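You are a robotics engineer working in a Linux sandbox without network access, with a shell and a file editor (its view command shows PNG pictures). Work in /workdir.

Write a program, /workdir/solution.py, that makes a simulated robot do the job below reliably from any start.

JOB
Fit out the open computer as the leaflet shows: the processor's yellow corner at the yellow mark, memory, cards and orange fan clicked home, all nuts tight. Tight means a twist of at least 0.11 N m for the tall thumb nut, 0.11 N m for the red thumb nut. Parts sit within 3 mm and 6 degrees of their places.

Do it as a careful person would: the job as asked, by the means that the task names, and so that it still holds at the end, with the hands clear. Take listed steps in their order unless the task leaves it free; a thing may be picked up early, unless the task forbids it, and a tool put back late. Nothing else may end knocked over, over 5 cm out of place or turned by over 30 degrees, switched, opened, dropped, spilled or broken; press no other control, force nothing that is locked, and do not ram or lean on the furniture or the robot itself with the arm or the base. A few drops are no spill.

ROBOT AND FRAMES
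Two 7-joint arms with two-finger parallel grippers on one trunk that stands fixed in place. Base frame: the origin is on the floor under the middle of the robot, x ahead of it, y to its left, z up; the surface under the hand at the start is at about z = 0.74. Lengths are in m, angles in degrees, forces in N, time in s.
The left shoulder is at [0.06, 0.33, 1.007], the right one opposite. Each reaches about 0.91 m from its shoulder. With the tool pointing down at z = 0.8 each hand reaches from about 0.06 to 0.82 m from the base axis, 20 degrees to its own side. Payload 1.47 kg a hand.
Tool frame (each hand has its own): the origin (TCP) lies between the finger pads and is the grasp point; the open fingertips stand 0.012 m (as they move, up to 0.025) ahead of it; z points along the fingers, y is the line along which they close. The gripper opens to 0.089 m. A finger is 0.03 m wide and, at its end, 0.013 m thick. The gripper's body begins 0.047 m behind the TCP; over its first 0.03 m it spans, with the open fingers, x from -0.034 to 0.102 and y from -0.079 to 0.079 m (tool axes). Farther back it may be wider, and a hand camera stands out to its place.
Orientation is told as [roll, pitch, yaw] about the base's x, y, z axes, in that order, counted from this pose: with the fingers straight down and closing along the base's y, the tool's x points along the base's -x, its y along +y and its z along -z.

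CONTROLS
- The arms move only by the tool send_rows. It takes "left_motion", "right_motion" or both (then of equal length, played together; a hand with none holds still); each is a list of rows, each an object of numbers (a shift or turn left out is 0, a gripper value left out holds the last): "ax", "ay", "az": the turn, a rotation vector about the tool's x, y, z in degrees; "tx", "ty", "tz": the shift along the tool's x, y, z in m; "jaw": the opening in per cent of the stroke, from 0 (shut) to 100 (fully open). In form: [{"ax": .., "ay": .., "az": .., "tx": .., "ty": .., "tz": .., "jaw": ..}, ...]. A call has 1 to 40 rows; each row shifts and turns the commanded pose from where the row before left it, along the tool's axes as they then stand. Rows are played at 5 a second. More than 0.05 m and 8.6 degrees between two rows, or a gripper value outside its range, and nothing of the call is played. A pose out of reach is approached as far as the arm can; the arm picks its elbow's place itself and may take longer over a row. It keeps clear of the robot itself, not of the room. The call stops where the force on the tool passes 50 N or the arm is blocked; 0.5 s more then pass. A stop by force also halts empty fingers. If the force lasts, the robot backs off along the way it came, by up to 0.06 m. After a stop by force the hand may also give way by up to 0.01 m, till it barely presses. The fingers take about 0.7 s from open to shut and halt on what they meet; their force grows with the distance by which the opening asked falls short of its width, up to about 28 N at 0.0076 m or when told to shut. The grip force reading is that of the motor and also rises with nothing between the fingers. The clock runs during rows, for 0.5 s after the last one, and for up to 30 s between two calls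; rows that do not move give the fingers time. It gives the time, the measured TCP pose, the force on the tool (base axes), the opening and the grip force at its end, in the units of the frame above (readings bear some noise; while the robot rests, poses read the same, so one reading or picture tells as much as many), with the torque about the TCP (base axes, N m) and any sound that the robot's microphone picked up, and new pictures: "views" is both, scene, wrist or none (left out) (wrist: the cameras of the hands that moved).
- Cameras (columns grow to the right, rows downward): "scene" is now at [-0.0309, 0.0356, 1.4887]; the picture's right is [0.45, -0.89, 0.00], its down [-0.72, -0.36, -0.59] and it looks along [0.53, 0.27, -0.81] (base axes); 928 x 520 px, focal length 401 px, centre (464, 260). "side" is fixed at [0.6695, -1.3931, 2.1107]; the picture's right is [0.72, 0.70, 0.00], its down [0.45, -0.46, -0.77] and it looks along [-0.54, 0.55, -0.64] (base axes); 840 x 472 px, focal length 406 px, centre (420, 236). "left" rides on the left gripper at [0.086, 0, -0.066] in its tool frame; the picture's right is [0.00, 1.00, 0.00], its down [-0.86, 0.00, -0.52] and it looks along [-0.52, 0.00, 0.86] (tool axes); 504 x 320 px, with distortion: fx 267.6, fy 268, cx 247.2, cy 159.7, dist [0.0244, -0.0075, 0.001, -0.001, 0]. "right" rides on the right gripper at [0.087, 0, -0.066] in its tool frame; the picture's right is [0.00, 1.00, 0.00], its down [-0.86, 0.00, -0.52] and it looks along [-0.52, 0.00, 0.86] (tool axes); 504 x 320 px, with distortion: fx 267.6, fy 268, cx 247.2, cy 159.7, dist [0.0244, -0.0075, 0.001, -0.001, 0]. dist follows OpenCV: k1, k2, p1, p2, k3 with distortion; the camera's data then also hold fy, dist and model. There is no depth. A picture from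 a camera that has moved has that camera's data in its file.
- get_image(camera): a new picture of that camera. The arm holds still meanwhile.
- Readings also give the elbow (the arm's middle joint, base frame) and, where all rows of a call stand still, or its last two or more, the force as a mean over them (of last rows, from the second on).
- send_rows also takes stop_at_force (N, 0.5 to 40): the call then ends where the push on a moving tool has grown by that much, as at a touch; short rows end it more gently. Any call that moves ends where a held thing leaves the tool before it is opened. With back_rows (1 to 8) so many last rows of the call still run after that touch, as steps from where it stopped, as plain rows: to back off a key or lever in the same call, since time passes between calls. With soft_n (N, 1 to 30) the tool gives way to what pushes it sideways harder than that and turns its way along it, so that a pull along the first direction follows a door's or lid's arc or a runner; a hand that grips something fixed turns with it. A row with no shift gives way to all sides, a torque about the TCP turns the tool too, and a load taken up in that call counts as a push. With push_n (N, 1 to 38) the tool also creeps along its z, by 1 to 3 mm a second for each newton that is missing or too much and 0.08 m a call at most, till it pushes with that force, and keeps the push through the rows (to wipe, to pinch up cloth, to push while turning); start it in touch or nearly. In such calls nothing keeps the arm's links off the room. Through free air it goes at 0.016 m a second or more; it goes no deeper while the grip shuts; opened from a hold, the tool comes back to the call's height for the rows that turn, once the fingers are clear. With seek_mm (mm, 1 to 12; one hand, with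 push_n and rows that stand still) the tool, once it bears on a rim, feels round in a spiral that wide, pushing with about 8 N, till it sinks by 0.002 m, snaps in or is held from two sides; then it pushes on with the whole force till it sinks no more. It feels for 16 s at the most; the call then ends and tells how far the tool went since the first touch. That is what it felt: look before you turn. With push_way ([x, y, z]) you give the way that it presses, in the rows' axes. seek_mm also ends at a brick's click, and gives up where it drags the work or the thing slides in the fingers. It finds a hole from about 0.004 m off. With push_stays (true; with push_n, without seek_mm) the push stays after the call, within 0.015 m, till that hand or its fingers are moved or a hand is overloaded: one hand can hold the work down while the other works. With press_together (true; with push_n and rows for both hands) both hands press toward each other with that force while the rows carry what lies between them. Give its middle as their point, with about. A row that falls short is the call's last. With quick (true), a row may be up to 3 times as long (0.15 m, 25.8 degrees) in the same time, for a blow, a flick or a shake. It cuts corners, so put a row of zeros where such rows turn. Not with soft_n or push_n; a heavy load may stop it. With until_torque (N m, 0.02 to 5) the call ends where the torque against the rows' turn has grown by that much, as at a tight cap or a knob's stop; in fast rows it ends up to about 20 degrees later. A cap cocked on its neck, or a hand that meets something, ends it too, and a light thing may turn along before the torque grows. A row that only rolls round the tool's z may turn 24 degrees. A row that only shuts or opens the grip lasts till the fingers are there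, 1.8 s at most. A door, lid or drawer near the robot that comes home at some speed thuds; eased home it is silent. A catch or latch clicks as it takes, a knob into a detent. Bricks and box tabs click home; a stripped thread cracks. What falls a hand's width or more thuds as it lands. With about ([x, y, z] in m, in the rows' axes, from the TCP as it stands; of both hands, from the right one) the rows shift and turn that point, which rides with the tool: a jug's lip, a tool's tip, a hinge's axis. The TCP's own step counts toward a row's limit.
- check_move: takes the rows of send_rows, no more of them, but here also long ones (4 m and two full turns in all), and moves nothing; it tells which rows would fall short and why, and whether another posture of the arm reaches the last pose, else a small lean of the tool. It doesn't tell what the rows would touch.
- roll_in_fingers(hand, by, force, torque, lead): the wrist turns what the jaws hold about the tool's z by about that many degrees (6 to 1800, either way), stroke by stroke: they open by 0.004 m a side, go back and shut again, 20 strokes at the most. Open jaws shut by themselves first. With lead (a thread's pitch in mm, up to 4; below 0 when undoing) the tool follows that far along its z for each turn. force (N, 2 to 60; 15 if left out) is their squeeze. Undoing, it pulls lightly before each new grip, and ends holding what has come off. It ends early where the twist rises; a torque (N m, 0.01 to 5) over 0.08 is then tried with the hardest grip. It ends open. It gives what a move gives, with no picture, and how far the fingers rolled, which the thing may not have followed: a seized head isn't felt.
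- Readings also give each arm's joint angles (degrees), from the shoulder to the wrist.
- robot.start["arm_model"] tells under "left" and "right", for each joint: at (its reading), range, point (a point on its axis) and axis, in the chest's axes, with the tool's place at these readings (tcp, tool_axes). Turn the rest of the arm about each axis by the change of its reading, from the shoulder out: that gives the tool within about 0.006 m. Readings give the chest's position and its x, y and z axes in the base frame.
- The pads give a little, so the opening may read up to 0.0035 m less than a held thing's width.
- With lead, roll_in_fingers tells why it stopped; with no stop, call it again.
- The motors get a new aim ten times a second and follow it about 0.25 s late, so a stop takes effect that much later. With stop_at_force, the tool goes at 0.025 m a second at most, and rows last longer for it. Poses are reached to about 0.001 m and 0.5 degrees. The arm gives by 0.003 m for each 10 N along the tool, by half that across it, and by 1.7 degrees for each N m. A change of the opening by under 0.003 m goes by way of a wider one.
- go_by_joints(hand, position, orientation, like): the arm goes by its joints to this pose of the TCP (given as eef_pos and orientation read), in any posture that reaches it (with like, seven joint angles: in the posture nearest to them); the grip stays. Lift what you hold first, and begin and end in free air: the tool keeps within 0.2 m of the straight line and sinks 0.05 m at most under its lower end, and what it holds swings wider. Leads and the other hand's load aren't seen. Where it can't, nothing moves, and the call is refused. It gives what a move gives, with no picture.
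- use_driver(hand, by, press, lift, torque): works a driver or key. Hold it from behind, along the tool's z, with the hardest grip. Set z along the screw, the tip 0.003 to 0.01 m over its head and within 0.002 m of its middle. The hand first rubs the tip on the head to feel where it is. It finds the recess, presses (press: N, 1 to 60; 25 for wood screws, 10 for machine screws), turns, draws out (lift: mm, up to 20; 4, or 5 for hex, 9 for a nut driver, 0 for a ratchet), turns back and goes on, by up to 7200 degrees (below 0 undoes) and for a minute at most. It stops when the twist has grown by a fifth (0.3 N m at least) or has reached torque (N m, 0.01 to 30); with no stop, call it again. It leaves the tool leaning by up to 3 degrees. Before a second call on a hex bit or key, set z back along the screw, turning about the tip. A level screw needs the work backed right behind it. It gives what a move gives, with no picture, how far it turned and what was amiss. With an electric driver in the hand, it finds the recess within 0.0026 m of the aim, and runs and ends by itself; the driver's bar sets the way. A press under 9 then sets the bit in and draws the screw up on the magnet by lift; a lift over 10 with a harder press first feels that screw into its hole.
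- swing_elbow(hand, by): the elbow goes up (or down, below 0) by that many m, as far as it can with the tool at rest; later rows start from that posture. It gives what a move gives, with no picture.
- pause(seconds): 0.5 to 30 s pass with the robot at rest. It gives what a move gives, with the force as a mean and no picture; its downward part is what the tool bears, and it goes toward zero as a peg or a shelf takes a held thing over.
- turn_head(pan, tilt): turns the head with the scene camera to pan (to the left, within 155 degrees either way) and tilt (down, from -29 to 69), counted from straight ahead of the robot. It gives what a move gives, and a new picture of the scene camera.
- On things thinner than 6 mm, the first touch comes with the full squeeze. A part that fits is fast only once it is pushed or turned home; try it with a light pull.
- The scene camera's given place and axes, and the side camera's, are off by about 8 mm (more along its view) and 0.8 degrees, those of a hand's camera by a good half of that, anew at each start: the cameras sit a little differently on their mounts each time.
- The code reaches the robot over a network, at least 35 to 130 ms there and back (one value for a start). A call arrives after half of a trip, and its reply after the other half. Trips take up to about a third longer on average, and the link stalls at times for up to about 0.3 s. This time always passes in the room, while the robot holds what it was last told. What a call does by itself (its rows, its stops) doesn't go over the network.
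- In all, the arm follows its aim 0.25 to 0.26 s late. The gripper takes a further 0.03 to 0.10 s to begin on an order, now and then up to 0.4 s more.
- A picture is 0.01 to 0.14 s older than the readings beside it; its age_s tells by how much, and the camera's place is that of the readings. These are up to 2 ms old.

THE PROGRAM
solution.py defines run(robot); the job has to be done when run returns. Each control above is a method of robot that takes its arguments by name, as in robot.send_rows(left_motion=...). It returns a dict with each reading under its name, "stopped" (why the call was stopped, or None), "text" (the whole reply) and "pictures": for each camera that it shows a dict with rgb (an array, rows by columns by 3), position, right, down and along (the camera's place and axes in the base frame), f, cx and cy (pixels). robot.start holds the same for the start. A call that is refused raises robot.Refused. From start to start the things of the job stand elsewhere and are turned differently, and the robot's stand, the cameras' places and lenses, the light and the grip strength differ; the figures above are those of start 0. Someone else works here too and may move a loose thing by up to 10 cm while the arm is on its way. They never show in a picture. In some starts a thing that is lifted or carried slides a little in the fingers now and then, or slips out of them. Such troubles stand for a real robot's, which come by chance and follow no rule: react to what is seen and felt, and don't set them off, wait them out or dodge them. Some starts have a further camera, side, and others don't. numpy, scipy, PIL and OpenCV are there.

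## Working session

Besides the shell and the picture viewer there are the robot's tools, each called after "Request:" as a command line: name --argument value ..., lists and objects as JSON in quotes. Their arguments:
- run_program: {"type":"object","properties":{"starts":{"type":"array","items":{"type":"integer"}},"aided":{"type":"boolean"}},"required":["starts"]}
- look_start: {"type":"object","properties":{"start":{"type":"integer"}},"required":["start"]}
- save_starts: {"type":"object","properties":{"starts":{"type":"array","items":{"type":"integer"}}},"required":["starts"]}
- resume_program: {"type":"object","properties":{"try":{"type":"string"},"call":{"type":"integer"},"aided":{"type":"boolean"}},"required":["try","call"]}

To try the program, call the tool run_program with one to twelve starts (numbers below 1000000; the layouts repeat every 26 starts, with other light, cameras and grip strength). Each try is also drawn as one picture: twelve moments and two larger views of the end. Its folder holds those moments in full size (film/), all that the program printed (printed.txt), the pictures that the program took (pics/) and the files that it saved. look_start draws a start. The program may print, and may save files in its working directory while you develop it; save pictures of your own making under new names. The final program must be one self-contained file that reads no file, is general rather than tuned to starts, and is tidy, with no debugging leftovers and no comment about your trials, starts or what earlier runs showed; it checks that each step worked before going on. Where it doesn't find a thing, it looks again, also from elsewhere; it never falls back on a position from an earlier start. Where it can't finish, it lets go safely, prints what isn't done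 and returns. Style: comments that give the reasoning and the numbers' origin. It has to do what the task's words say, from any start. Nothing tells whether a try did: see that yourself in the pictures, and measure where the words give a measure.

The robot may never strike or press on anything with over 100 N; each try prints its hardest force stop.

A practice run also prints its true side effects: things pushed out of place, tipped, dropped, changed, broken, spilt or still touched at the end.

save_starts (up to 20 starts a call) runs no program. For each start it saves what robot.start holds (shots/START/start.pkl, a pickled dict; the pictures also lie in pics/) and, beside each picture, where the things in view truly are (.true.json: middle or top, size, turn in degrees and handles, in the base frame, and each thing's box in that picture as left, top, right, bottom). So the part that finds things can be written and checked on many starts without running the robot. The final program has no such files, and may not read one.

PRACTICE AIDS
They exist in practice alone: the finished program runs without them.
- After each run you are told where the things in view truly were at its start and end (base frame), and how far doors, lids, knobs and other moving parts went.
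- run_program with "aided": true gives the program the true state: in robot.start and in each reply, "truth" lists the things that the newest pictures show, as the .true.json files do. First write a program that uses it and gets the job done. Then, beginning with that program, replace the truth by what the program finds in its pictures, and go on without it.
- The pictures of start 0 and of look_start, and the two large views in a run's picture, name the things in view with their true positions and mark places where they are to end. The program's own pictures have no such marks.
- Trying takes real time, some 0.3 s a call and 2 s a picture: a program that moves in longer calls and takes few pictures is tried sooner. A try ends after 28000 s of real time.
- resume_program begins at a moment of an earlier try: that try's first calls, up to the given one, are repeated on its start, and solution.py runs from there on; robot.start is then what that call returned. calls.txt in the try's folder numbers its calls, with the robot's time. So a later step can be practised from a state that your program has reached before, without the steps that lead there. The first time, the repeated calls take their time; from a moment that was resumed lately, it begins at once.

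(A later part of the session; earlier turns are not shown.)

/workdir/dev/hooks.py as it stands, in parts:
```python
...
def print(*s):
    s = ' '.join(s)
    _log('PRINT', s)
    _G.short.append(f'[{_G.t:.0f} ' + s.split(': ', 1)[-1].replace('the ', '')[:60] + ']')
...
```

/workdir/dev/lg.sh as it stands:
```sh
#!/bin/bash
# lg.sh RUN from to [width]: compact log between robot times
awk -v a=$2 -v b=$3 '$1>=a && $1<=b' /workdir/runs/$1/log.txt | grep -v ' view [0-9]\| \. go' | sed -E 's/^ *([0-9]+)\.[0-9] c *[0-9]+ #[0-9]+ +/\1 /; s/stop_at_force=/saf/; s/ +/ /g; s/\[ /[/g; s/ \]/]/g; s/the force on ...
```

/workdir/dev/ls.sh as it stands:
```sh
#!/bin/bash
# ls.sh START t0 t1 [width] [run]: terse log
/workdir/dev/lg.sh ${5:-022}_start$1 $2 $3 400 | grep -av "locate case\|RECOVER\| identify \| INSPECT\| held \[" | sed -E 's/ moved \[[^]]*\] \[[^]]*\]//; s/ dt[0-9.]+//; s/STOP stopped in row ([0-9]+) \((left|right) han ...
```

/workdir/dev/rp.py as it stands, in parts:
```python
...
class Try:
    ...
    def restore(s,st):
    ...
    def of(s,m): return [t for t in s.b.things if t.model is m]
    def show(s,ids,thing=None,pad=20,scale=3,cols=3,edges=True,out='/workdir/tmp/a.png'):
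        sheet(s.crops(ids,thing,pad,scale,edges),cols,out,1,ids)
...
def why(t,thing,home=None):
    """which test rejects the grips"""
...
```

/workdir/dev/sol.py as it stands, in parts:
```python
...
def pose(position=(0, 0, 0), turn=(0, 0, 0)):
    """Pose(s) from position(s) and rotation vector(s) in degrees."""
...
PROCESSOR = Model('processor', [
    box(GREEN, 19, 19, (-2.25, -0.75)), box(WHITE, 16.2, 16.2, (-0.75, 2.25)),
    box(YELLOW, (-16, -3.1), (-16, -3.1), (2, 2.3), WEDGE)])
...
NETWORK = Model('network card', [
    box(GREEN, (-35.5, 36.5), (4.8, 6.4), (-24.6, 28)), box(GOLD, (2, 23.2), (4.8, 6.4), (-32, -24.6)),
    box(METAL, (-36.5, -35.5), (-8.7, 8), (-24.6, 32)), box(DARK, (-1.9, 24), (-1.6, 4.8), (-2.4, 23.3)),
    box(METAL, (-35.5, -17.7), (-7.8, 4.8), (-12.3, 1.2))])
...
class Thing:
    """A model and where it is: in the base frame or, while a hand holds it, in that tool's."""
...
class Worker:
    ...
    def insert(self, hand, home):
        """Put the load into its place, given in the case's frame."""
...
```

```bash
cd /workdir && cat > tmp/q.py <<'EOF'
import sys; sys.path.insert(0,'/workdir/dev')
from rp import *
t=Try('033_start415')
ids=[e for e in t.ev if e[0]=='identify']
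for e in ids[:12]: print(e[2][0],e[2][-1],e[3],e[-1]['t'])
for i in range(40,75):
    for l in t.raw[i]['truth']:
        if l['name']=='processor': print(i,t.raw[i]['hand'],l['centre'],l['tilt'],l.get('box'))
t.restore(ids[6][-1])
print(t.b.x,t.b.y)
for x in t.b.known: print(x.model.name,x.T[:3,3].round())
EOF
python3 tmp/q.py; cat src/40_search.py
```

```text
0 2 None 20.9
0 15 None 60.8
0 17 None 89.7
0 17 None 89.7
0 29 None 147.4
40 43 [503.61 537.51 760.  ] 256.5
44 64 None 328.8
65 68 [503.61 537.51 760.  ] 376.2
69 89 None 440.3
90 93 [503.61 537.51 760.  ] 485.6
94 114 None 557.4
115 121 [514.84 594.84 760.  ] 612.5
40 left [0.511, 0.605, 0.77] 104 None
41 left [0.511, 0.605, 0.77] 104 None
42 left [0.511, 0.605, 0.77] 104 None
43 left [0.511, 0.605, 0.77] 104 None
44 left [0.511, 0.605, 0.77] 104 None
45 left [0.511, 0.605, 0.77] 104 None
46 left [0.511, 0.605, 0.77] 104 None
47 left [0.511, 0.605, 0.77] 104 None
48 left [0.511, 0.605, 0.77] 104 None
49 left [0.511, 0.605, 0.77] 104 None
50 left [0.511, 0.605, 0.77] 104 None
51 left [0.511, 0.605, 0.77] 104 None
52 left [0.511, 0.605, 0.77] 104 None
53 left [0.511, 0.605, 0.77] 104 None
54 left [0.511, 0.605, 0.77] 104 None
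55 left [0.511, 0.605, 0.77] 104 None
56 left [0.511, 0.605, 0.77] 104 None
57 left [0.511, 0.605, 0.77] 104 None
58 left [0.511, 0.605, 0.77] 104 None
59 right [0.511, 0.605, 0.77] 104 None
60 right [0.511, 0.605, 0.77] 104 None
61 right [0.511, 0.605, 0.77] 104 None
62 right [0.511, 0.605, 0.77] 104 None
63 right [0.511, 0.605, 0.77] 104 None
64 right [0.511, 0.605, 0.77] 104 None
65 left [0.511, 0.605, 0.77] 104 None
66 left [0.511, 0.605, 0.77] 104 None
67 left [0.511, 0.605, 0.77] 104 None
68 left [0.511, 0.605, 0.77] 104 None
69 left [0.511, 0.605, 0.77] 104 None
70 left [0.511, 0.605, 0.77] 104 None
71 left [0.511, 0.605, 0.77] 104 None
72 left [0.511, 0.605, 0.77] 104 None
73 left [0.511, 0.605, 0.77] 104 None
74 left [0.511, 0.605, 0.77] 104 None
[290. 882.] [-106.  806.]
table [0. 0. 0.]
case [475. 289. 740.]
leaflet [693. 395. 740.]
rack [533. 582. 740.]
peg board [658.  50. 740.]
power supply [392. -42. 781.]
graphics card [525. 589. 784.]
disk drive [615. 582. 788.]
disk drive [658. 583. 787.]
disk drive [573. 582. 787.]
heat sink [534.  48. 757.]
case fan [379.  21. 770.]
case fan [406.  75. 770.]
orange fan [568. -94. 749.]
network card [483. 594. 784.]
memory stick [405. 580. 768.]
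memory stick [447. 580. 768.]
clamp bar [345. 626. 745.]
tall thumb nut [640.  62. 773.]
tall thumb nut [730. 145. 764.]
red thumb nut [660.  98. 759.]
red thumb nut [835.  95. 750.]
class Canvas:
    """A view at half size, painted over with the known things, to tell what is not yet explained."""

    def __init__(self, view, things):
        self.view = view
        self.pixels, colours = view.grid(2)
        self.shape = tuple((view.size[::-1] + 1) // 2)
        self.codes = colour_codes(colours * view.gain)
        solids, owner = view.scene([t for t in things if t.T is not None])
        self.depth, hit, shade = view.render(self.pixels, solids)
        # Nothing counts where a gripper is, or the leaflet with its pictures of the parts.
        self.depth[(np.append(owner, -1)[hit] == owner[-1]) | (shade // 2 == PRINT // 2)] = 0
        self.now = np.maximum(LIKE[self.codes, np.where(hit < 0, PRINT, shade)], 0).astype(np.float32)

    def paint(self, thing, keep=False):
        """Over the pixels that the thing covers: what they gain, their likelihood and their number."""
        T = inverse(self.view.camera) @ thing.place(self.view.tools)
        if thing.model.loose and not self.view.may_show(T[:3, 3], thing.model.radius):
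            return 0, 0, 0
        solids = thing.model.solids.at(T)
        corners = self.view.project(solids.corners().reshape(-1, 3))
        low, high = np.clip([corners.min(0) / 2, corners.max(0) / 2 + 1], 0, self.shape[::-1]).astype(int)
        at = np.add.outer(np.arange(low[1], high[1]) * self.shape[1], np.arange(low[0], high[0])).ravel()
        depth, hit, shade = self.view.render(self.pixels[at], solids)
        shows = (hit >= 0) & (depth < self.depth[at] + 0.5)
        at, like = at[shows], LIKE[self.codes[at[shows]], shade[shows]].astype(np.float32)
        gain = np.maximum(like - self.now[at], -3) @ STRESS[shade[shows]]
        if keep:
            self.depth[at], self.now[at] = depth[shows], np.maximum(like, 0)
        return gain, like.sum(), len(at)

    def gains(self, shades, blur):
        """For each of the shades, a blurred picture of what it would gain at each pixel."""
        gains = np.maximum(LIKE[self.codes[:, None], shades].T - self.now, -0.8 / blur) * (self.depth > 0)
        return np.array([cv2.GaussianBlur(g.reshape(self.shape), (0, 0), blur).ravel() for g in gains])

    def index(self, points):
        """The pixel of each point (camera's frame), and whether the point shows there."""
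        scale = 0.5 / np.maximum(points[..., 2], 1)
        column, row = ((points[..., i] * scale * float(self.view.focal[i]) + float(self.view.centre[i] + 1) / 2).astype(np.int32)
                       for i in (0, 1))
        shows = (column > 0) & (column < self.shape[1]) & (row > 0) & (row < self.shape[0]) & (points[..., 2] > 20)
        at = (row * self.shape[1] + column) * shows
        return at, shows & (points[..., 2] < self.depth[at] + 6)


def votes(canvases, shades, points):
    """For each point, the mean gain of the best of the shades over the views that show it."""
    total, count = np.zeros((2, len(points)))
    for canvas in canvases:
        at, shows = canvas.index(apply(inverse(canvas.view.camera), points))
        total += canvas.gains(shades, 1).max(0)[at] * shows
        count += shows
    return total / (count + 0.7)


def floor_grid(x, y, step=8):
    return np.stack(np.meshgrid(np.arange(*x, step), np.arange(*y, step), [TABLE], indexing='ij'), -1)[:, :, 0]


def find_table(views):
    """The table's extents in x and y: the rectangle that holds the most of its colour."""
    grid = floor_grid((150, 1100), (-350, 1000))
    blank = Thing(Model('blank', [box(ANY, (150, 1100), (-350, 1000), (0, TABLE))], 1), np.eye(4))
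    vote = votes([Canvas(v, [blank]) for v in views], [CLOTH], grid.reshape(-1, 3)).reshape(grid.shape[:2])
    worth = np.where(vote > 0.7, 1, -0.1)
    spans = [slice(None)] * 2
    for axis in (1, 0, 1, 0):
        spans[axis] = slice(None)
        total = np.append(0, np.cumsum(worth[tuple(spans)].sum(1 - axis)))
        end = np.argmax(total - np.minimum.accumulate(total))
        spans[axis] = slice(total[:end + 1].argmin(), end)
    top = grid[tuple(spans)]
    return np.array([top[0, 0, :2] - 4, top[-1, -1, :2] + 4]).T


def lowest(model, T):
    """Height of the model's lowest point."""
    solids = model.solids
    up = (T[..., None, 2:3, :3] @ solids.T[:, :3, :3])[..., 0, :] * solids.half
    down = np.where(solids.kind == ROD, norm(up[..., :2]) + np.abs(up[..., 2]), np.abs(up).sum(-1))
    return (T[..., 2, :3] @ solids.T[:, :3, 3].T - down).min(-1) + T[..., 2, 3]


SIDES_UP = pose(turn=[0 * X, 180 * X, 90 * X, -90 * X, 90 * Y, -90 * Y])


def guesses(model, canvases, x, y, count, free):
    """Random poses about the places that have the model's paints: at rest, or if `free` also leaning or raised."""
    grid = floor_grid(x, y)
    heights = np.array([4, 18, 36, 56])
    points = grid.reshape(-1, 3) + heights[:, None, None] * Z
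    vote = votes(canvases, model.shades, points.reshape(-1, 3)).reshape(-1, *grid.shape[:2]).max(0)
    vote = cv2.GaussianBlur(np.clip(vote, 0, 0.8), (0, 0), 0.3 + model.radius / 40)
    chance = (vote.ravel() + 1e-6) ** 4
    turn = np.tile(np.eye(4), (count, 1, 1))
    lift = np.zeros(count)
    if model.loose:
        turn[:count // 2] = SIDES_UP[RANDOM.integers(6, size=count // 2)]
    if free:
        leans = RANDOM.normal(size=(count, 3)) * (25, 25, 0) * (RANDOM.random((count, 1)) < 0.4)
        turn = pose(turn=leans) @ turn
        lift = RANDOM.choice([0, 0, 0, 6, 12, 12, 20, 30], count)
    T = spin(Z, RANDOM.uniform(-model.yaw, model.yaw, count)) @ turn
    spots = grid.reshape(-1, 3)[RANDOM.choice(len(chance), count, p=chance / chance.sum())]
    return shifted(T, spots + RANDOM.uniform(-4, 4, (count, 3)) * (1, 1, 0) + np.outer(lift - lowest(model, T), Z))


def rough_worth(model, poses, canvases, maps, share):
    """What each pose would gain, by a share of the model's skin points, and how well it is seen."""
    count = int(len(model.skin) * share)
    skin, normal = model.skin[:count].astype(np.float32), model.normal[:count].astype(np.float32)
    shade = np.searchsorted(model.shades, model.paint[:count]) + (poses[:, 2, :3] @ normal.T < 0.55)
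    total, weight = np.zeros((2, len(poses)))
    for canvas, gains in zip(canvases, maps):
        T = (inverse(canvas.view.camera) @ poses).astype(np.float32)
        some = np.flatnonzero(canvas.view.may_show(T[:, :3, 3], model.radius))
        T = T[some]
        at, shows = canvas.index(apply(T, skin))
        eye = inverse(T)[:, :3, 3]
        facing = np.maximum(eye @ normal.T - np.sum(skin * normal, 1), 0) / norm(eye)[:, None]
        total[some] += (gains[shade[some], at] * shows * facing) @ STRESS[model.paint[:count]] * 300 / norm(eye)
        weight[some] += 300 / norm(eye) * shows.mean(1)
    sunk = np.maximum(TABLE - 3 - lowest(model, poses), 0)
    return total * np.exp(-sunk / 10), np.sqrt(weight + 1)


def gap_of(thing, others):
    """How far the thing floats above all others or, below 0, is sunk in one; the rack has slots for that."""
    gaps = [(clearance(thing.model.solids, thing.T, t.model.solids.at(t.T))[0], t.model is RACK)
            for t in others if t is not thing and t.T is not None and t.hand is None]
    return min(max(gap, 0) if slotted else gap for gap, slotted in gaps)


def worth(thing, canvases, others):
    """The exact gain of the thing, tempered by how well it is seen and by how it is borne."""
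    gain, _, pixels = np.array([c.paint(thing) for c in canvases]).T
    far = np.array([norm(c.view.camera[:3, 3] - thing.T[:3, 3]) for c in canvases])
    seen = np.sum(300 / far * np.minimum(3 * pixels * far ** 2 / (np.max(pixels * far ** 2) + 1), 1))
    return max(np.sum(gain * far), 1) / np.sqrt(seen + 1) * np.interp(gap_of(thing, others), (-15, -5, 3, 8), (0.3, 1, 1, 0.7))


def likeness(thing, canvases):
    """How well the pixels that the thing would cover have its colours, and are better for it."""
    gain, like, pixels = np.sum([c.paint(thing) for c in canvases], 0)
    return gain / (pixels + 20)


def facing(thing, views, most):
    """The views that show the most of the thing from the nearest."""
    shown = []
    for view in views:
        points = apply(inverse(view.camera) @ thing.place(view.tools), thing.model.skin[:40])
        points = points[(points[:, 2] > 20) & view.inside(view.project(points))]
        free = cast(points / points[:, 2:], view.grippers.at(inverse(view.camera)))[0] > points[:, 2]
        shown.append(np.sum(free / norm(points)))
    return [views[i] for i in np.argsort(shown)[::-1][:most] if shown[i] > 0]


def search(model, canvases, others, x, y, seeds, free):
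    """The best place for one more thing of this model within the ranges x and y.

    Random guesses and the seeds climb uphill, ever fewer and in ever finer steps.
    Returns the thing, its likeness and its share of edges met.
    """
    T = np.vstack([guesses(model, canvases, x, y, 3000, free), np.reshape(seeds, (-1, 4, 4))])
    step = np.array([1, 1, 0.6, 1, 1, 1] if free else [1, 1, 0, 0, 0, 1])
    step = step * np.repeat([2 + model.radius / 15, 3 + 200 / model.radius], 3)
    for keep, rounds, blur, share, size in ((120, 4, 1.7, 0.3, 1), (24, 7, 1.1, 0.6, 0.6), (10, 10, 0.6, 1, 0.3)):
        maps = [c.gains(model.shades, blur) for c in canvases]
        T = distinct(model, T[np.argsort(-np.divide(*rough_worth(model, T, canvases, maps, share)))], keep)
        if keep < 100:
            T = np.vstack([T, (T[:2, None] @ model.lookalikes[1:4]).reshape(-1, 4, 4)])
        for _ in range(rounds):
            steps = RANDOM.normal(size=(len(T), 8, 6)) * step * size * (RANDOM.random((len(T), 8, 6)) < 0.5)
            steps[:, 0] = 0
            tries = nudged(T[:, None], steps)
            value = rough_worth(model, tries.reshape(-1, 4, 4), canvases, maps, share)[0]
            T = tries[np.arange(len(T)), value.reshape(len(T), -1).argmax(1)]
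    return polish(model, T, canvases, others)


def polish(model, poses, canvases, others):
    """Fit the best few of the poses, then the lookalikes of the winner, by their edges."""
    views = [c.view for c in canvases]

    def best(poses, count):
        return sorted((Thing(model, T) for T in poses), key=lambda t: -worth(t, canvases, others))[:count]

    def fitted(few):
        met = [refit(thing, views, others) for thing in few]
        return max(zip(few, met), key=lambda pair: worth(pair[0], canvases, others) * (pair[1] + 0.1))

    thing, met = fitted(best(poses, 3))
    if met > 0.15:
        thing, met = fitted(best(thing.T @ model.lookalikes, 2) + [Thing(model, at_rest(thing, upright=True))])
    return thing, likeness(thing, canvases), met


def distinct(model, poses, count):
    """The first of the poses, leaving out those that all but repeat an earlier one."""
    poses = poses[:5 * count]
    marks = apply(poses, model.skin[:4]).reshape(-1, 12)
    poses = poses[~np.tril(norm(marks[:, None] - marks) < 6, -1).any(1)]
    crowd = np.tril(norm(poses[:, None, :3, 3] - poses[:, :3, 3]) < model.radius, -1).sum(1)
    return poses[np.argsort(crowd > count // 4, kind='stable')[:count]]


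def levelled(thing, ups=SIDES_UP[:, 2, :3]):
    """The pose nearest to the thing's own in which one of these directions of it points up."""
    up = thing.T[:3, :3] @ ups[np.argmax(ups @ thing.T[2, :3])]
    return nudged(thing.T, np.append(0 * Z, unit(np.cross(up, Z)) * angle(up, Z)))


def at_rest(thing, upright=False):
    T = levelled(thing, Z[None] if upright else thing.model.ups)
    return shifted(T, (TABLE - lowest(thing.model, T)) * Z)


def stray(thing, T):
    """How far the corners of the thing are from where the pose would have them."""
    return norm(apply(thing.T, thing.model.corners) - apply(T, thing.model.corners)).max()


def freedom(thing):
    """How a thing may move in a fit: one that nearly rests on the table, or is nearly level, is set so."""
    for T, most, spread in ((at_rest(thing), 2.5 if thing.model.loose else np.inf, LEVEL), (levelled(thing), 1.0, PLUMB)):
        if stray(thing, T) < most:
            thing.T = T
            return spread
    return LOOSE


def refit(thing, views, others):
    """Fit one thing by its edges; the search leaves a large one some 15 pixels off."""
    views = facing(thing, views, 6 if thing.model.loose else 10)
    if not thing.model.loose:
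        return fit([thing], views, others, [freedom(thing)], (16, 13, 10, 6, 4, 2))[0]
    fit([thing], views, others)
    return fit([thing], views, others, [freedom(thing)], (2,))[0]


def settle(thing, views, others):
    """Fit a thing to close views: at rest on the table, or level, unless these plainly fit worse."""
    rest, level = at_rest(thing), levelled(thing)
    borne = gap_of(thing, [t for t in others if t.model.name != 'table']) < 3  # else nothing could hold it up
    options = [(T, spread, favour) for T, spread, favour in (
        (rest, LEVEL, 1.1 if borne else 1.6), (level, PLUMB, 1.08), (thing.T, LOOSE, 1)) if stray(thing, T) < 9]
    return best_fit(thing, views, others, options, (4, 3, 2), shaky=True)
```

```bash
cd /workdir && cat > tmp/q.py <<'EOF'
import sys; sys.path.insert(0,'/workdir/dev')
from rp import *
t=Try('033_start415')
ids=[e for e in t.ev if e[0]=='identify']
t.restore(ids[11][-1])
th=Thing(PROCESSOR,pose((511,605,770)))
t.show([40,41,42,43,115,116,117,118,119],th,pad=40,scale=3,edges=False)
EOF
python3 tmp/q.py; dev/ls.sh 416 1228 1330 170 033 | grep -av "view\|search" | head -60
```

```text
1231 l 7 [0 0 -67] saf16 -> [378 228 888] [0 0 -177] F [0 0 0] w35 
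1238 locate_seated case fan [140, 141, 142] met 48 64 60 72 of 195 err [0 0 0] yaw -88/92 tilt 0/0
1238 is_home True [1 1 0] 0.13113063885447532
1238 ===== disk drive
1238 DISK:L0
1238 grip [0 1 0 0 0 -1 0 0 27] 9.5
1243 l 1 [25] -> [358 181 914] [-20 9 178] F [0 0 0] w24 
1245 locate disk drive [143] met 88 88 of 52 err [0 0 0] yaw -91/-90 tilt 0/0
1247 l 3 [0 0 29] saf4 -> [557 629 859] [0 0 -90] F [0 0 0] w24 
1247 locate disk drive [143, 144] met 91 93 of 115 err [0 0 0] yaw -91/-90 tilt 0/0
1251 l 19 [0 0 45] saf4 -> [556 631 813] [0 0 -90] F [0 0 0] w24 
1252 l 1 [0] -> [556 630 814] [0 0 -90] F [0 0 0] w9 
1257 l 12 [0 0 -111] saf16 -> [557 629 926] [0 0 -90] F [0 0 0] w9 
1257 I0
1259 PRINT disk drive: the disk drive slipped out of the fingers
1272 inspected disk drive False err [-1 0 -1] yaw 78/-102 tilt 89/90
1272 DISK:L0
1272 grip [0 1 0 0 0 -1 0 0 27] 9.5
1278 l 1 [25] -> [561 248 978] [0 15 60] F [0 0 0] w26 
1283 locate disk drive [149] met 87 87 of 49 err [0 0 0] yaw -91/-90 tilt 0/0
1285 l 3 [0 0 29] saf4 -> [598 629 860] [0 0 -90] F [1 0 0] w26 
1285 locate disk drive [149, 150] met 90 92 of 141 err [0 0 0] yaw -91/-90 tilt 0/0
1289 l 19 [0 0 45] saf4 -> [599 629 813] [0 0 -90] F [0 0 0] w26 
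1290 l 1 [0] -> [599 629 814] [0 0 -90] F [0 0 2] w9 
1295 l 12 [0 0 -111] saf16 -> [599 629 926] [0 0 -90] F [1 0 -1] w9 
1295 I0
1302 l 8 [0 0 72] saf4 -> [541 257 854] [0 0 -88] F [0 0 0] w9 
1304 l 1 [0 0 8] saf4 -> [539 258 846] [0 0 -88] F [0 0 -1] w9 
1305 l 20 [0 0 38] saf4 -> [539 258 844] [0 0 -88] F [0 0 0] w9 row3 touch
1307 l 8 soft_n=2 push_n=6 -> [540 257 844] [0 0 -88] F [0 0 3] w9 
1324 l 3 seek_mm=4 push_n=6 -> [541 257 845] [0 0 -88] F [-1 1 7] w9 went: [0.0013, 0.0003, 0]
1324 PRINT disk drive: the disk drive did not go in
1328 l 9 [0 0 -81] saf16 -> [540 258 923] [0 0 -88] F [0 0 0] w9 
1328 HELD?
```

View /workdir/tmp/a.png

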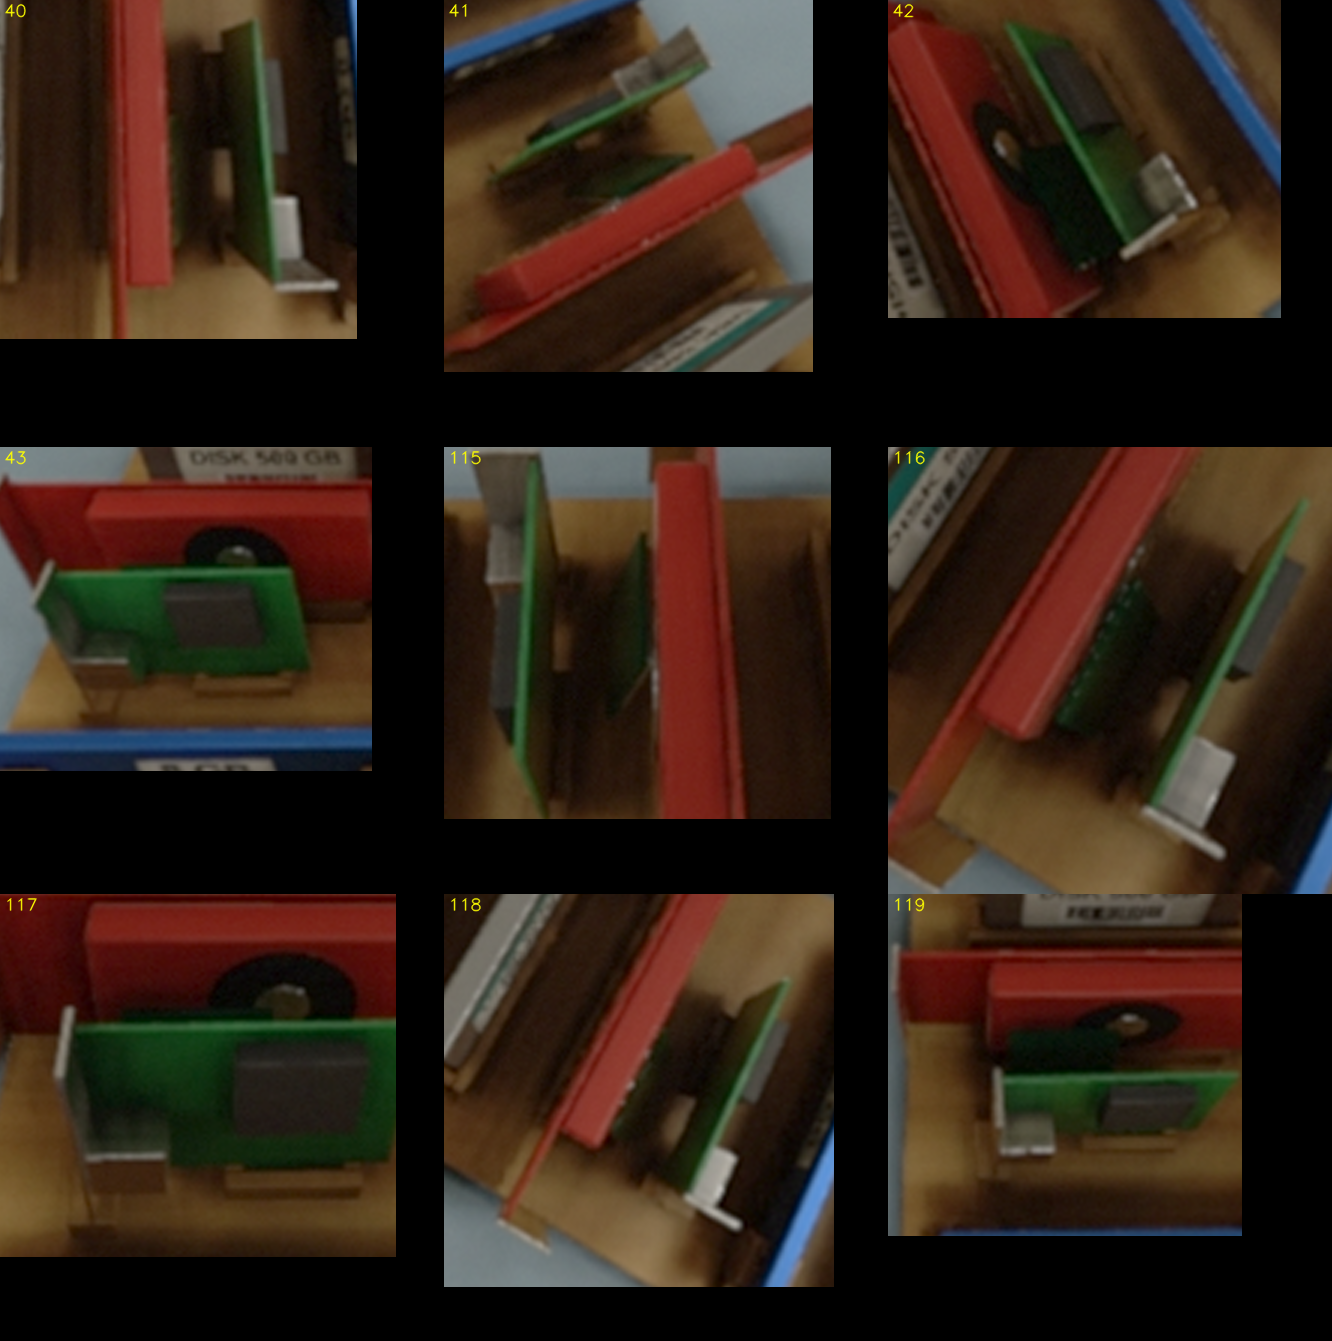

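```bash
cd /workdir && dev/ls.sh 417 1490 1830 175 033 | grep -av "view" | head -75
```

```text
1490 l 19 [0 0 33] saf4 -> [429 181 814] [0 0 -92] F [0 -1 0] w60 row14 touch
1492 l 8 soft_n=2 push_n=6 -> [430 181 805] [0 0 -92] F [-1 -1 6] w60 
1494 l 1 [66] -> [429 181 804] [0 0 -92] F [-2 0 1] w65 
1496 l 10 [0 0 -45] saf8 -> [429 182 846] [0 0 -91] F [0 0 0] w66 
1499 l 4 [0 0 -32] saf16 -> [431 181 880] [0 0 -92] F [0 0 0] w66 
1499 locate_seated case fan [173, 174] met 57 44 48 57 41 35 35 30 45 of 138 err [0 -1 0] yaw -90/88 tilt 1/0
1499 is_home True [0 0 0] 1.8694267172822463
1499 is_home True [0 0 0] 1.8694267172822463
1499 ===== disk drive
1499 DISK:L0
1499 grip [0 1 0 0 0 -1 0 0 27] 9.5
1503 l 1 [25] -> [431 181 880] [0 0 -91] F [0 0 0] w26 
1508 locate disk drive [175] met 77 77 of 47 err [-1 -16 0] yaw 87/-93 tilt 0/0 BAD
1510 l 3 [0 -2 28] saf4 -> [652 578 860] [0 0 86] F [0 0 0] w26 
1510 locate disk drive [175, 176] met 57 67 of 111 err [-1 -16 0] yaw 87/-93 tilt 0/0 BAD
1515 l 18 [0 0 45] saf4 -> [652 579 814] [0 0 86] F [0 0 0] w26 
1516 l 1 [0] -> [653 579 814] [0 0 86] F [0 0 0] w9 
1521 l 12 [0 0 -111] saf16 -> [652 579 926] [0 0 86] F [-1 0 0] w9 
1521 I0
1529 l 8 [0 -1 72] saf4 -> [594 202 889] [0 0 -92] F [0 0 -1] w9 row5 touch
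1529 PRINT disk drive: the disk drive met something above its place
1531 l 4 [0 0 -37] saf16 -> [593 202 928] [0 0 -92] F [0 0 0] w9 
1531 HELD?
1542 I0
1553 l 8 [0 0 72] saf4 -> [593 206 889] [0 0 -92] F [0 0 1] w9 row5 touch
1553 PRINT disk drive: the disk drive met something above its place
1556 l 4 [0 0 -37] saf16 -> [592 208 927] [0 0 -92] F [0 0 0] w9 
1556 HELD?
1567 I0
1579 l 8 [0 0 72] saf4 -> [590 186 853] [0 0 88] F [0 0 0] w9 
1581 l 1 [0 0 8] saf4 -> [590 187 845] [0 0 88] F [0 0 -1] w9 
1585 l 20 [0 0 38] saf4 -> [592 186 812] [0 0 88] F [0 0 0] w9 row19 touch
1588 l 8 soft_n=2 push_n=6 -> [591 185 811] [0 0 88] F [0 -1 3] w9 
1589 l 1 [25] -> [591 185 811] [0 -1 88] F [0 -1 0] w25 
1592 l 10 [0 0 -45] saf8 -> [590 186 852] [0 0 88] F [0 1 0] w25 
1594 l 4 [0 0 -32] saf16 -> [590 185 886] [0 0 88] F [0 0 0] w25 
1594 locate_seated disk drive [187, 188] met 52 62 70 62 of 60 err [-1 0 0] yaw 88/-92 tilt 1/0
1594 is_home True [0 0 0] 0.8088586564797896
1594 is_home True [0 0 0] 0.8088586564797896
1594 ===== disk drive
1603 measure disk drive [189, 190, 191] met 44 44 44 44 44 42 25 63 48 of 155 LOST
1616 search disk drive like 0.61 met 0.61 gap -8 err [0 0 0] yaw 87/-93 tilt 0/0
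1616 inspected disk drive True err [0 0 0] yaw 87/-93 tilt 0/0
1616 DISK:L30
1616 grip [0 -1 0 0 0 0 -60 0 8] 9.5
1632 l 1 [25] -> [690 483 955] [-20 9 178] F [0 0 1] w25 
1635 locate disk drive [196] met 59 59 of 17 err [0 -16 0] yaw 87/-93 tilt 0/0 BAD
1639 l 7 [0 1 67] saf4 -> [691 495 835] [0 30 -93] F [0 0 0] w25 
1639 locate disk drive [196, 197] met 52 62 of 37 err [0 -16 0] yaw 87/-93 tilt 0/0 BAD
1644 l 19 [0 0 45] saf4 -> [692 517 795] [0 30 -93] F [0 0 0] w25 
1645 l 1 [0] -> [692 517 795] [0 30 -93] F [0 0 0] w0 
1646 l 1 [25] -> [692 517 795] [0 30 -93] F [0 0 0] w25 
1646 PRINT disk drive: the fingers did not shut on the disk drive as they should
1651 l 12 [0 0 -112] saf16 -> [689 462 893] [0 30 -93] F [0 0 0] w25 
1660 measure disk drive [198, 199, 200] met 52 33 32 33 32 20 22 48 34 of 330 LOST
1672 search disk drive like 1.03 met 0.76 gap -11 err [0 0 0] yaw -93/-93 tilt 0/0
1672 search disk drive like 0.76 met 0.45 gap -11 err [0 2 -4] yaw -95/-93 tilt 10/0 BAD
1672 search disk drive like 1.03 met 0.76 gap -11 err [0 0 0] yaw 87/-93 tilt 0/0
1672 search disk drive like 1.03 met 0.76 gap -11 err [0 0 0] yaw -93/-93 tilt 0/0
1755 search disk drive like 0.23 met 0.06 gap 2 err [159 -63 -30] yaw 128/-93 tilt 85/0 BAD
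1755 search disk drive like -0.27 met 0.02 gap -4 err [159 -219 -42] yaw 43/-93 tilt 90/0 BAD
1755 search disk drive like 0.30 met 0.11 gap -4 err [144 -76 -39] yaw -178/-93 tilt 86/0 BAD
1755 search disk drive like -0.14 met 0.00 gap -39 err [-63 -301 -4] yaw -69/-92 tilt 12/0 BAD
1755 search disk drive like -0.82 met 0.12 gap -3 err [303 68 -31] yaw 101/-92 tilt 95/0 BAD
1755 search disk drive like 0.29 met 0.23 gap 20 err [185 -67 4] yaw 148/-93 tilt 58/0 BAD
1755 search disk drive like 0.48 met 0.02 gap 4 err [162 -5 16] yaw 74/-93 tilt 140/0 BAD
1755 search disk drive like 0.52 met 0.79 gap -29 err [-56 -322 -7] yaw -70/-92 tilt 0/0 BAD
1755 search disk drive like 0.13 met 0.23 gap 10 err [181 -84 -1] yaw -118/-93 tilt 49/0 BAD
1755 search disk drive like 0.22 met 0.28 gap -4 err [181 -70 -18] yaw 154/-93 tilt 83/0 BAD
1755 PRINT disk drive: the disk drive is nowhere to be seen
1755 DISK:L15
1755 grip [0 1 0 0 0 -1 -3 0 48] 9.5
1787 l 1 [25] -> [349 549 1120] [0 0 89] F [0 0 0] w25 
1794 locate disk drive [225] met 90 90 of 72 err [0 0 0] yaw 87/-93 tilt 0/0
1796 l 2 [0 0 19] saf4 -> [694 580 879] [0 -15 87] F [0 0 -1] w25 
```

```bash
cd /workdir && dev/ls.sh 421 985 1130 175 033 | grep -av "view" | head -50; cat > tmp/q.py <<'EOF'
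import sys; sys.path.insert(0,'/workdir/dev')
from rp import *
t=Try('033_start421')
e=[e for e in t.ev if e[0]=='act' and e[1]=='drag']
for k in (0,3,-1):
    t.restore(e[k][-1]); n=t.of(NETWORK)[0]; print(t.b.x,t.b.y,n.T.round(2))
    why(t,n)
t.restore(e[0][-1]); n=t.of(NETWORK)[0]
t.show([v.id for v in n.views],n,pad=70,scale=2)
EOF
python3 tmp/q.py
```

```text
988 l 12 [29 0 -108] saf16 -> [399 622 905] [0 14 91] F [0 0 -1] w6 
988 I15
998 l 9 [-22 0 82] saf4 -> [430 266 817] [0 14 180] F [0 0 0] w6 
1000 l 1 [-1 0 7] saf4 -> [430 267 811] [0 14 179] F [0 0 0] w6 
1003 l 16 [-4 0 16] saf4 -> [430 266 798] [0 14 179] F [0 -2 -1] w6 STOP heard: snap | stopped in row 14 (left hand): touch
1005 l 6 soft_n=1 push_n=3 -> [430 266 798] [0 14 179] F [0 -1 4] w6 
1006 l 1 [12] -> [430 266 798] [0 14 179] F [0 0 0] w12 
1009 l 10 [0 0 -45] saf8 -> [419 265 838] [0 14 179] F [0 0 0] w12 
1012 l 6 [0 0 -52] saf16 -> [405 266 889] [0 14 179] F [0 0 0] w12 
1012 locate_seated memory stick [112, 113] met 65 29 43 70 of 25 err [-1 0 3] yaw -90/90 tilt 0/0 BAD
1012 is_home True [0 -1 3] 0.3869568112424474
1012 is_home True [0 -1 3] 0.3869568112424474
1012 ===== network card
1036 measure network card [114, 115, 116] met 67 66 66 66 44 46 9 9 81 of 169 err [0 0 1] yaw 91/91 tilt 90/90
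1036 inspected network card True err [0 0 1] yaw 91/91 tilt 90/90
1036 DRAG
1036 PRINT network card: there is no way to grip the network card
1046 measure network card [117, 118, 119] met 68 68 68 67 37 34 8 8 71 of 194 err [1 0 0] yaw 91/91 tilt 90/90
1046 inspected network card True err [1 0 0] yaw 91/91 tilt 90/90
1046 DRAG
1050 l 1 [0] -> [494 707 925] [0 -15 -180] F [0 0 0] w0 
1059 l 9 [0 0 81] saf4 -> [433 713 807] [0 0 0] F [0 0 0] w0 
1062 l 14 [0 0 20] saf4 -> [432 713 787] [0 0 0] F [0 0 0] w0 
1067 l 20 [0 60 0] push_n=6 -> [433 773 764] [0 0 0] F [0 -3 6] w0 
1072 l 13 [0 0 -123] saf16 -> [432 772 885] [0 0 0] F [0 0 0] w0 
1081 measure network card [120, 121, 122] met 4 4 4 of 234 LOST
1090 search network card like 2.60 met 0.75 gap 0 err [0 0 1] yaw 91/91 tilt 90/90
1090 inspected network card False err [0 0 1] yaw 91/91 tilt 90/90
1103 measure network card [127, 128, 129] met 79 80 80 80 58 57 9 9 80 of 198 err [0 0 1] yaw 91/91 tilt 90/90
1103 inspected network card True err [0 0 1] yaw 91/91 tilt 90/90
1103 DRAG
1103 PRINT network card: there is no way to grip the network card
1115 measure network card [130, 131, 132] met 82 79 82 79 47 48 12 13 82 of 186 err [0 0 0] yaw 91/91 tilt 90/90
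1115 inspected network card True err [0 0 0] yaw 91/91 tilt 90/90
1115 DRAG
1115 PRINT network card: there is no way to grip the network card
1125 measure network card [133, 134, 135] met 78 79 78 79 40 41 6 6 79 of 170 err [0 0 1] yaw 91/91 tilt 89/90
1125 inspected network card True err [0 0 1] yaw 91/91 tilt 89/90
1125 DRAG
1125 PRINT network card: there is no way to grip the network card
[242. 834.] [-114.  806.] [[ -0.01  -0.01   1.   430.18]
 [  0.89   0.45   0.01 708.67]
 [ -0.45   0.89   0.   752.39]
 [  0.     0.     0.     1.  ]]
network card at [430.18 708.67 752.39] grips 416 finite onward [76 54] finite inserts [76 54] min [0.41 1.14]
  tilt 3 excess [-184.  392.] gap -1.2 graphics card onward [inf inf] w 60.0
  tilt 18 excess [-229.  332.] gap -5.8 graphics card onward [inf inf] w 60.0
  tilt 18 excess [-229.  332.] gap -5.8 graphics card onward [inf inf] w 60.0
  tilt 3 excess [-184.  392.] gap -11.9 room4 onward [inf inf] w 60.0
  tilt 3 excess [-198.  369.] gap -14.3 graphics card onward [inf inf] w 52.6
  tilt 3 excess [-198.  369.] gap -14.3 graphics card onward [inf inf] w 52.6
  tilt 18 excess [-243.  308.] gap -14.4 graphics card onward [inf inf] w 52.6
  tilt 18 excess [-243.  308.] gap -14.4 graphics card onward [inf inf] w 52.6
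[242. 834.] [-114.  806.] [[ -0.02  -0.01   1.   430.12]
 [  0.9    0.43   0.02 709.29]
 [ -0.43   0.9    0.   751.77]
 [  0.     0.     0.     1.  ]]
network card at [430.12 709.29 751.77] grips 416 finite onward [76 54] finite inserts [76 54] min [0.41 1.14]
  tilt 4 excess [-188.  387.] gap -1.9 graphics card onward [inf inf] w 60.0
  tilt 19 excess [-232.  328.] gap -6.4 graphics card onward [inf inf] w 60.0
  tilt 19 excess [-232.  328.] gap -6.4 graphics card onward [inf inf] w 60.0
  tilt 4 excess [-188.  387.] gap -10.6 room4 onward [inf inf] w 60.0
  tilt 4 excess [-202.  364.] gap -14.3 graphics card onward [inf inf] w 52.6
  tilt 4 excess [-202.  364.] gap -14.3 graphics card onward [inf inf] w 52.6
  tilt 19 excess [-245.  304.] gap -15.5 graphics card onward [inf inf] w 52.6
  tilt 19 excess [-245.  304.] gap -15.5 graphics card onward [inf inf] w 52.6
[242. 834.] [-114.  806.] [[ -0.02  -0.02   1.   429.99]
 [  0.9    0.43   0.03 708.62]
 [ -0.44   0.9    0.01 751.81]
 [  0.     0.     0.     1.  ]]
network card at [429.99 708.62 751.81] grips 416 finite onward [76 54] finite inserts [76 54] min [0.41 1.14]
  tilt 4 excess [-189.  386.] gap -1.7 graphics card onward [inf inf] w 60.0
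  tilt 19 excess [-233.  327.] gap -6.8 graphics card onward [inf inf] w 60.0
  tilt 19 excess [-233.  327.] gap -6.8 graphics card onward [inf inf] w 60.0
  tilt 4 excess [-189.  386.] gap -10.1 room4 onward [inf inf] w 60.0
  tilt 4 excess [-203.  363.] gap -14.0 graphics card onward [inf inf] w 52.6
  tilt 4 excess [-203.  363.] gap -14.0 graphics card onward [inf inf] w 52.6
  tilt 19 excess [-246.  303.] gap -15.2 graphics card onward [inf inf] w 52.6
  tilt 19 excess [-246.  303.] gap -15.2 graphics card onward [inf inf] w 52.6
```

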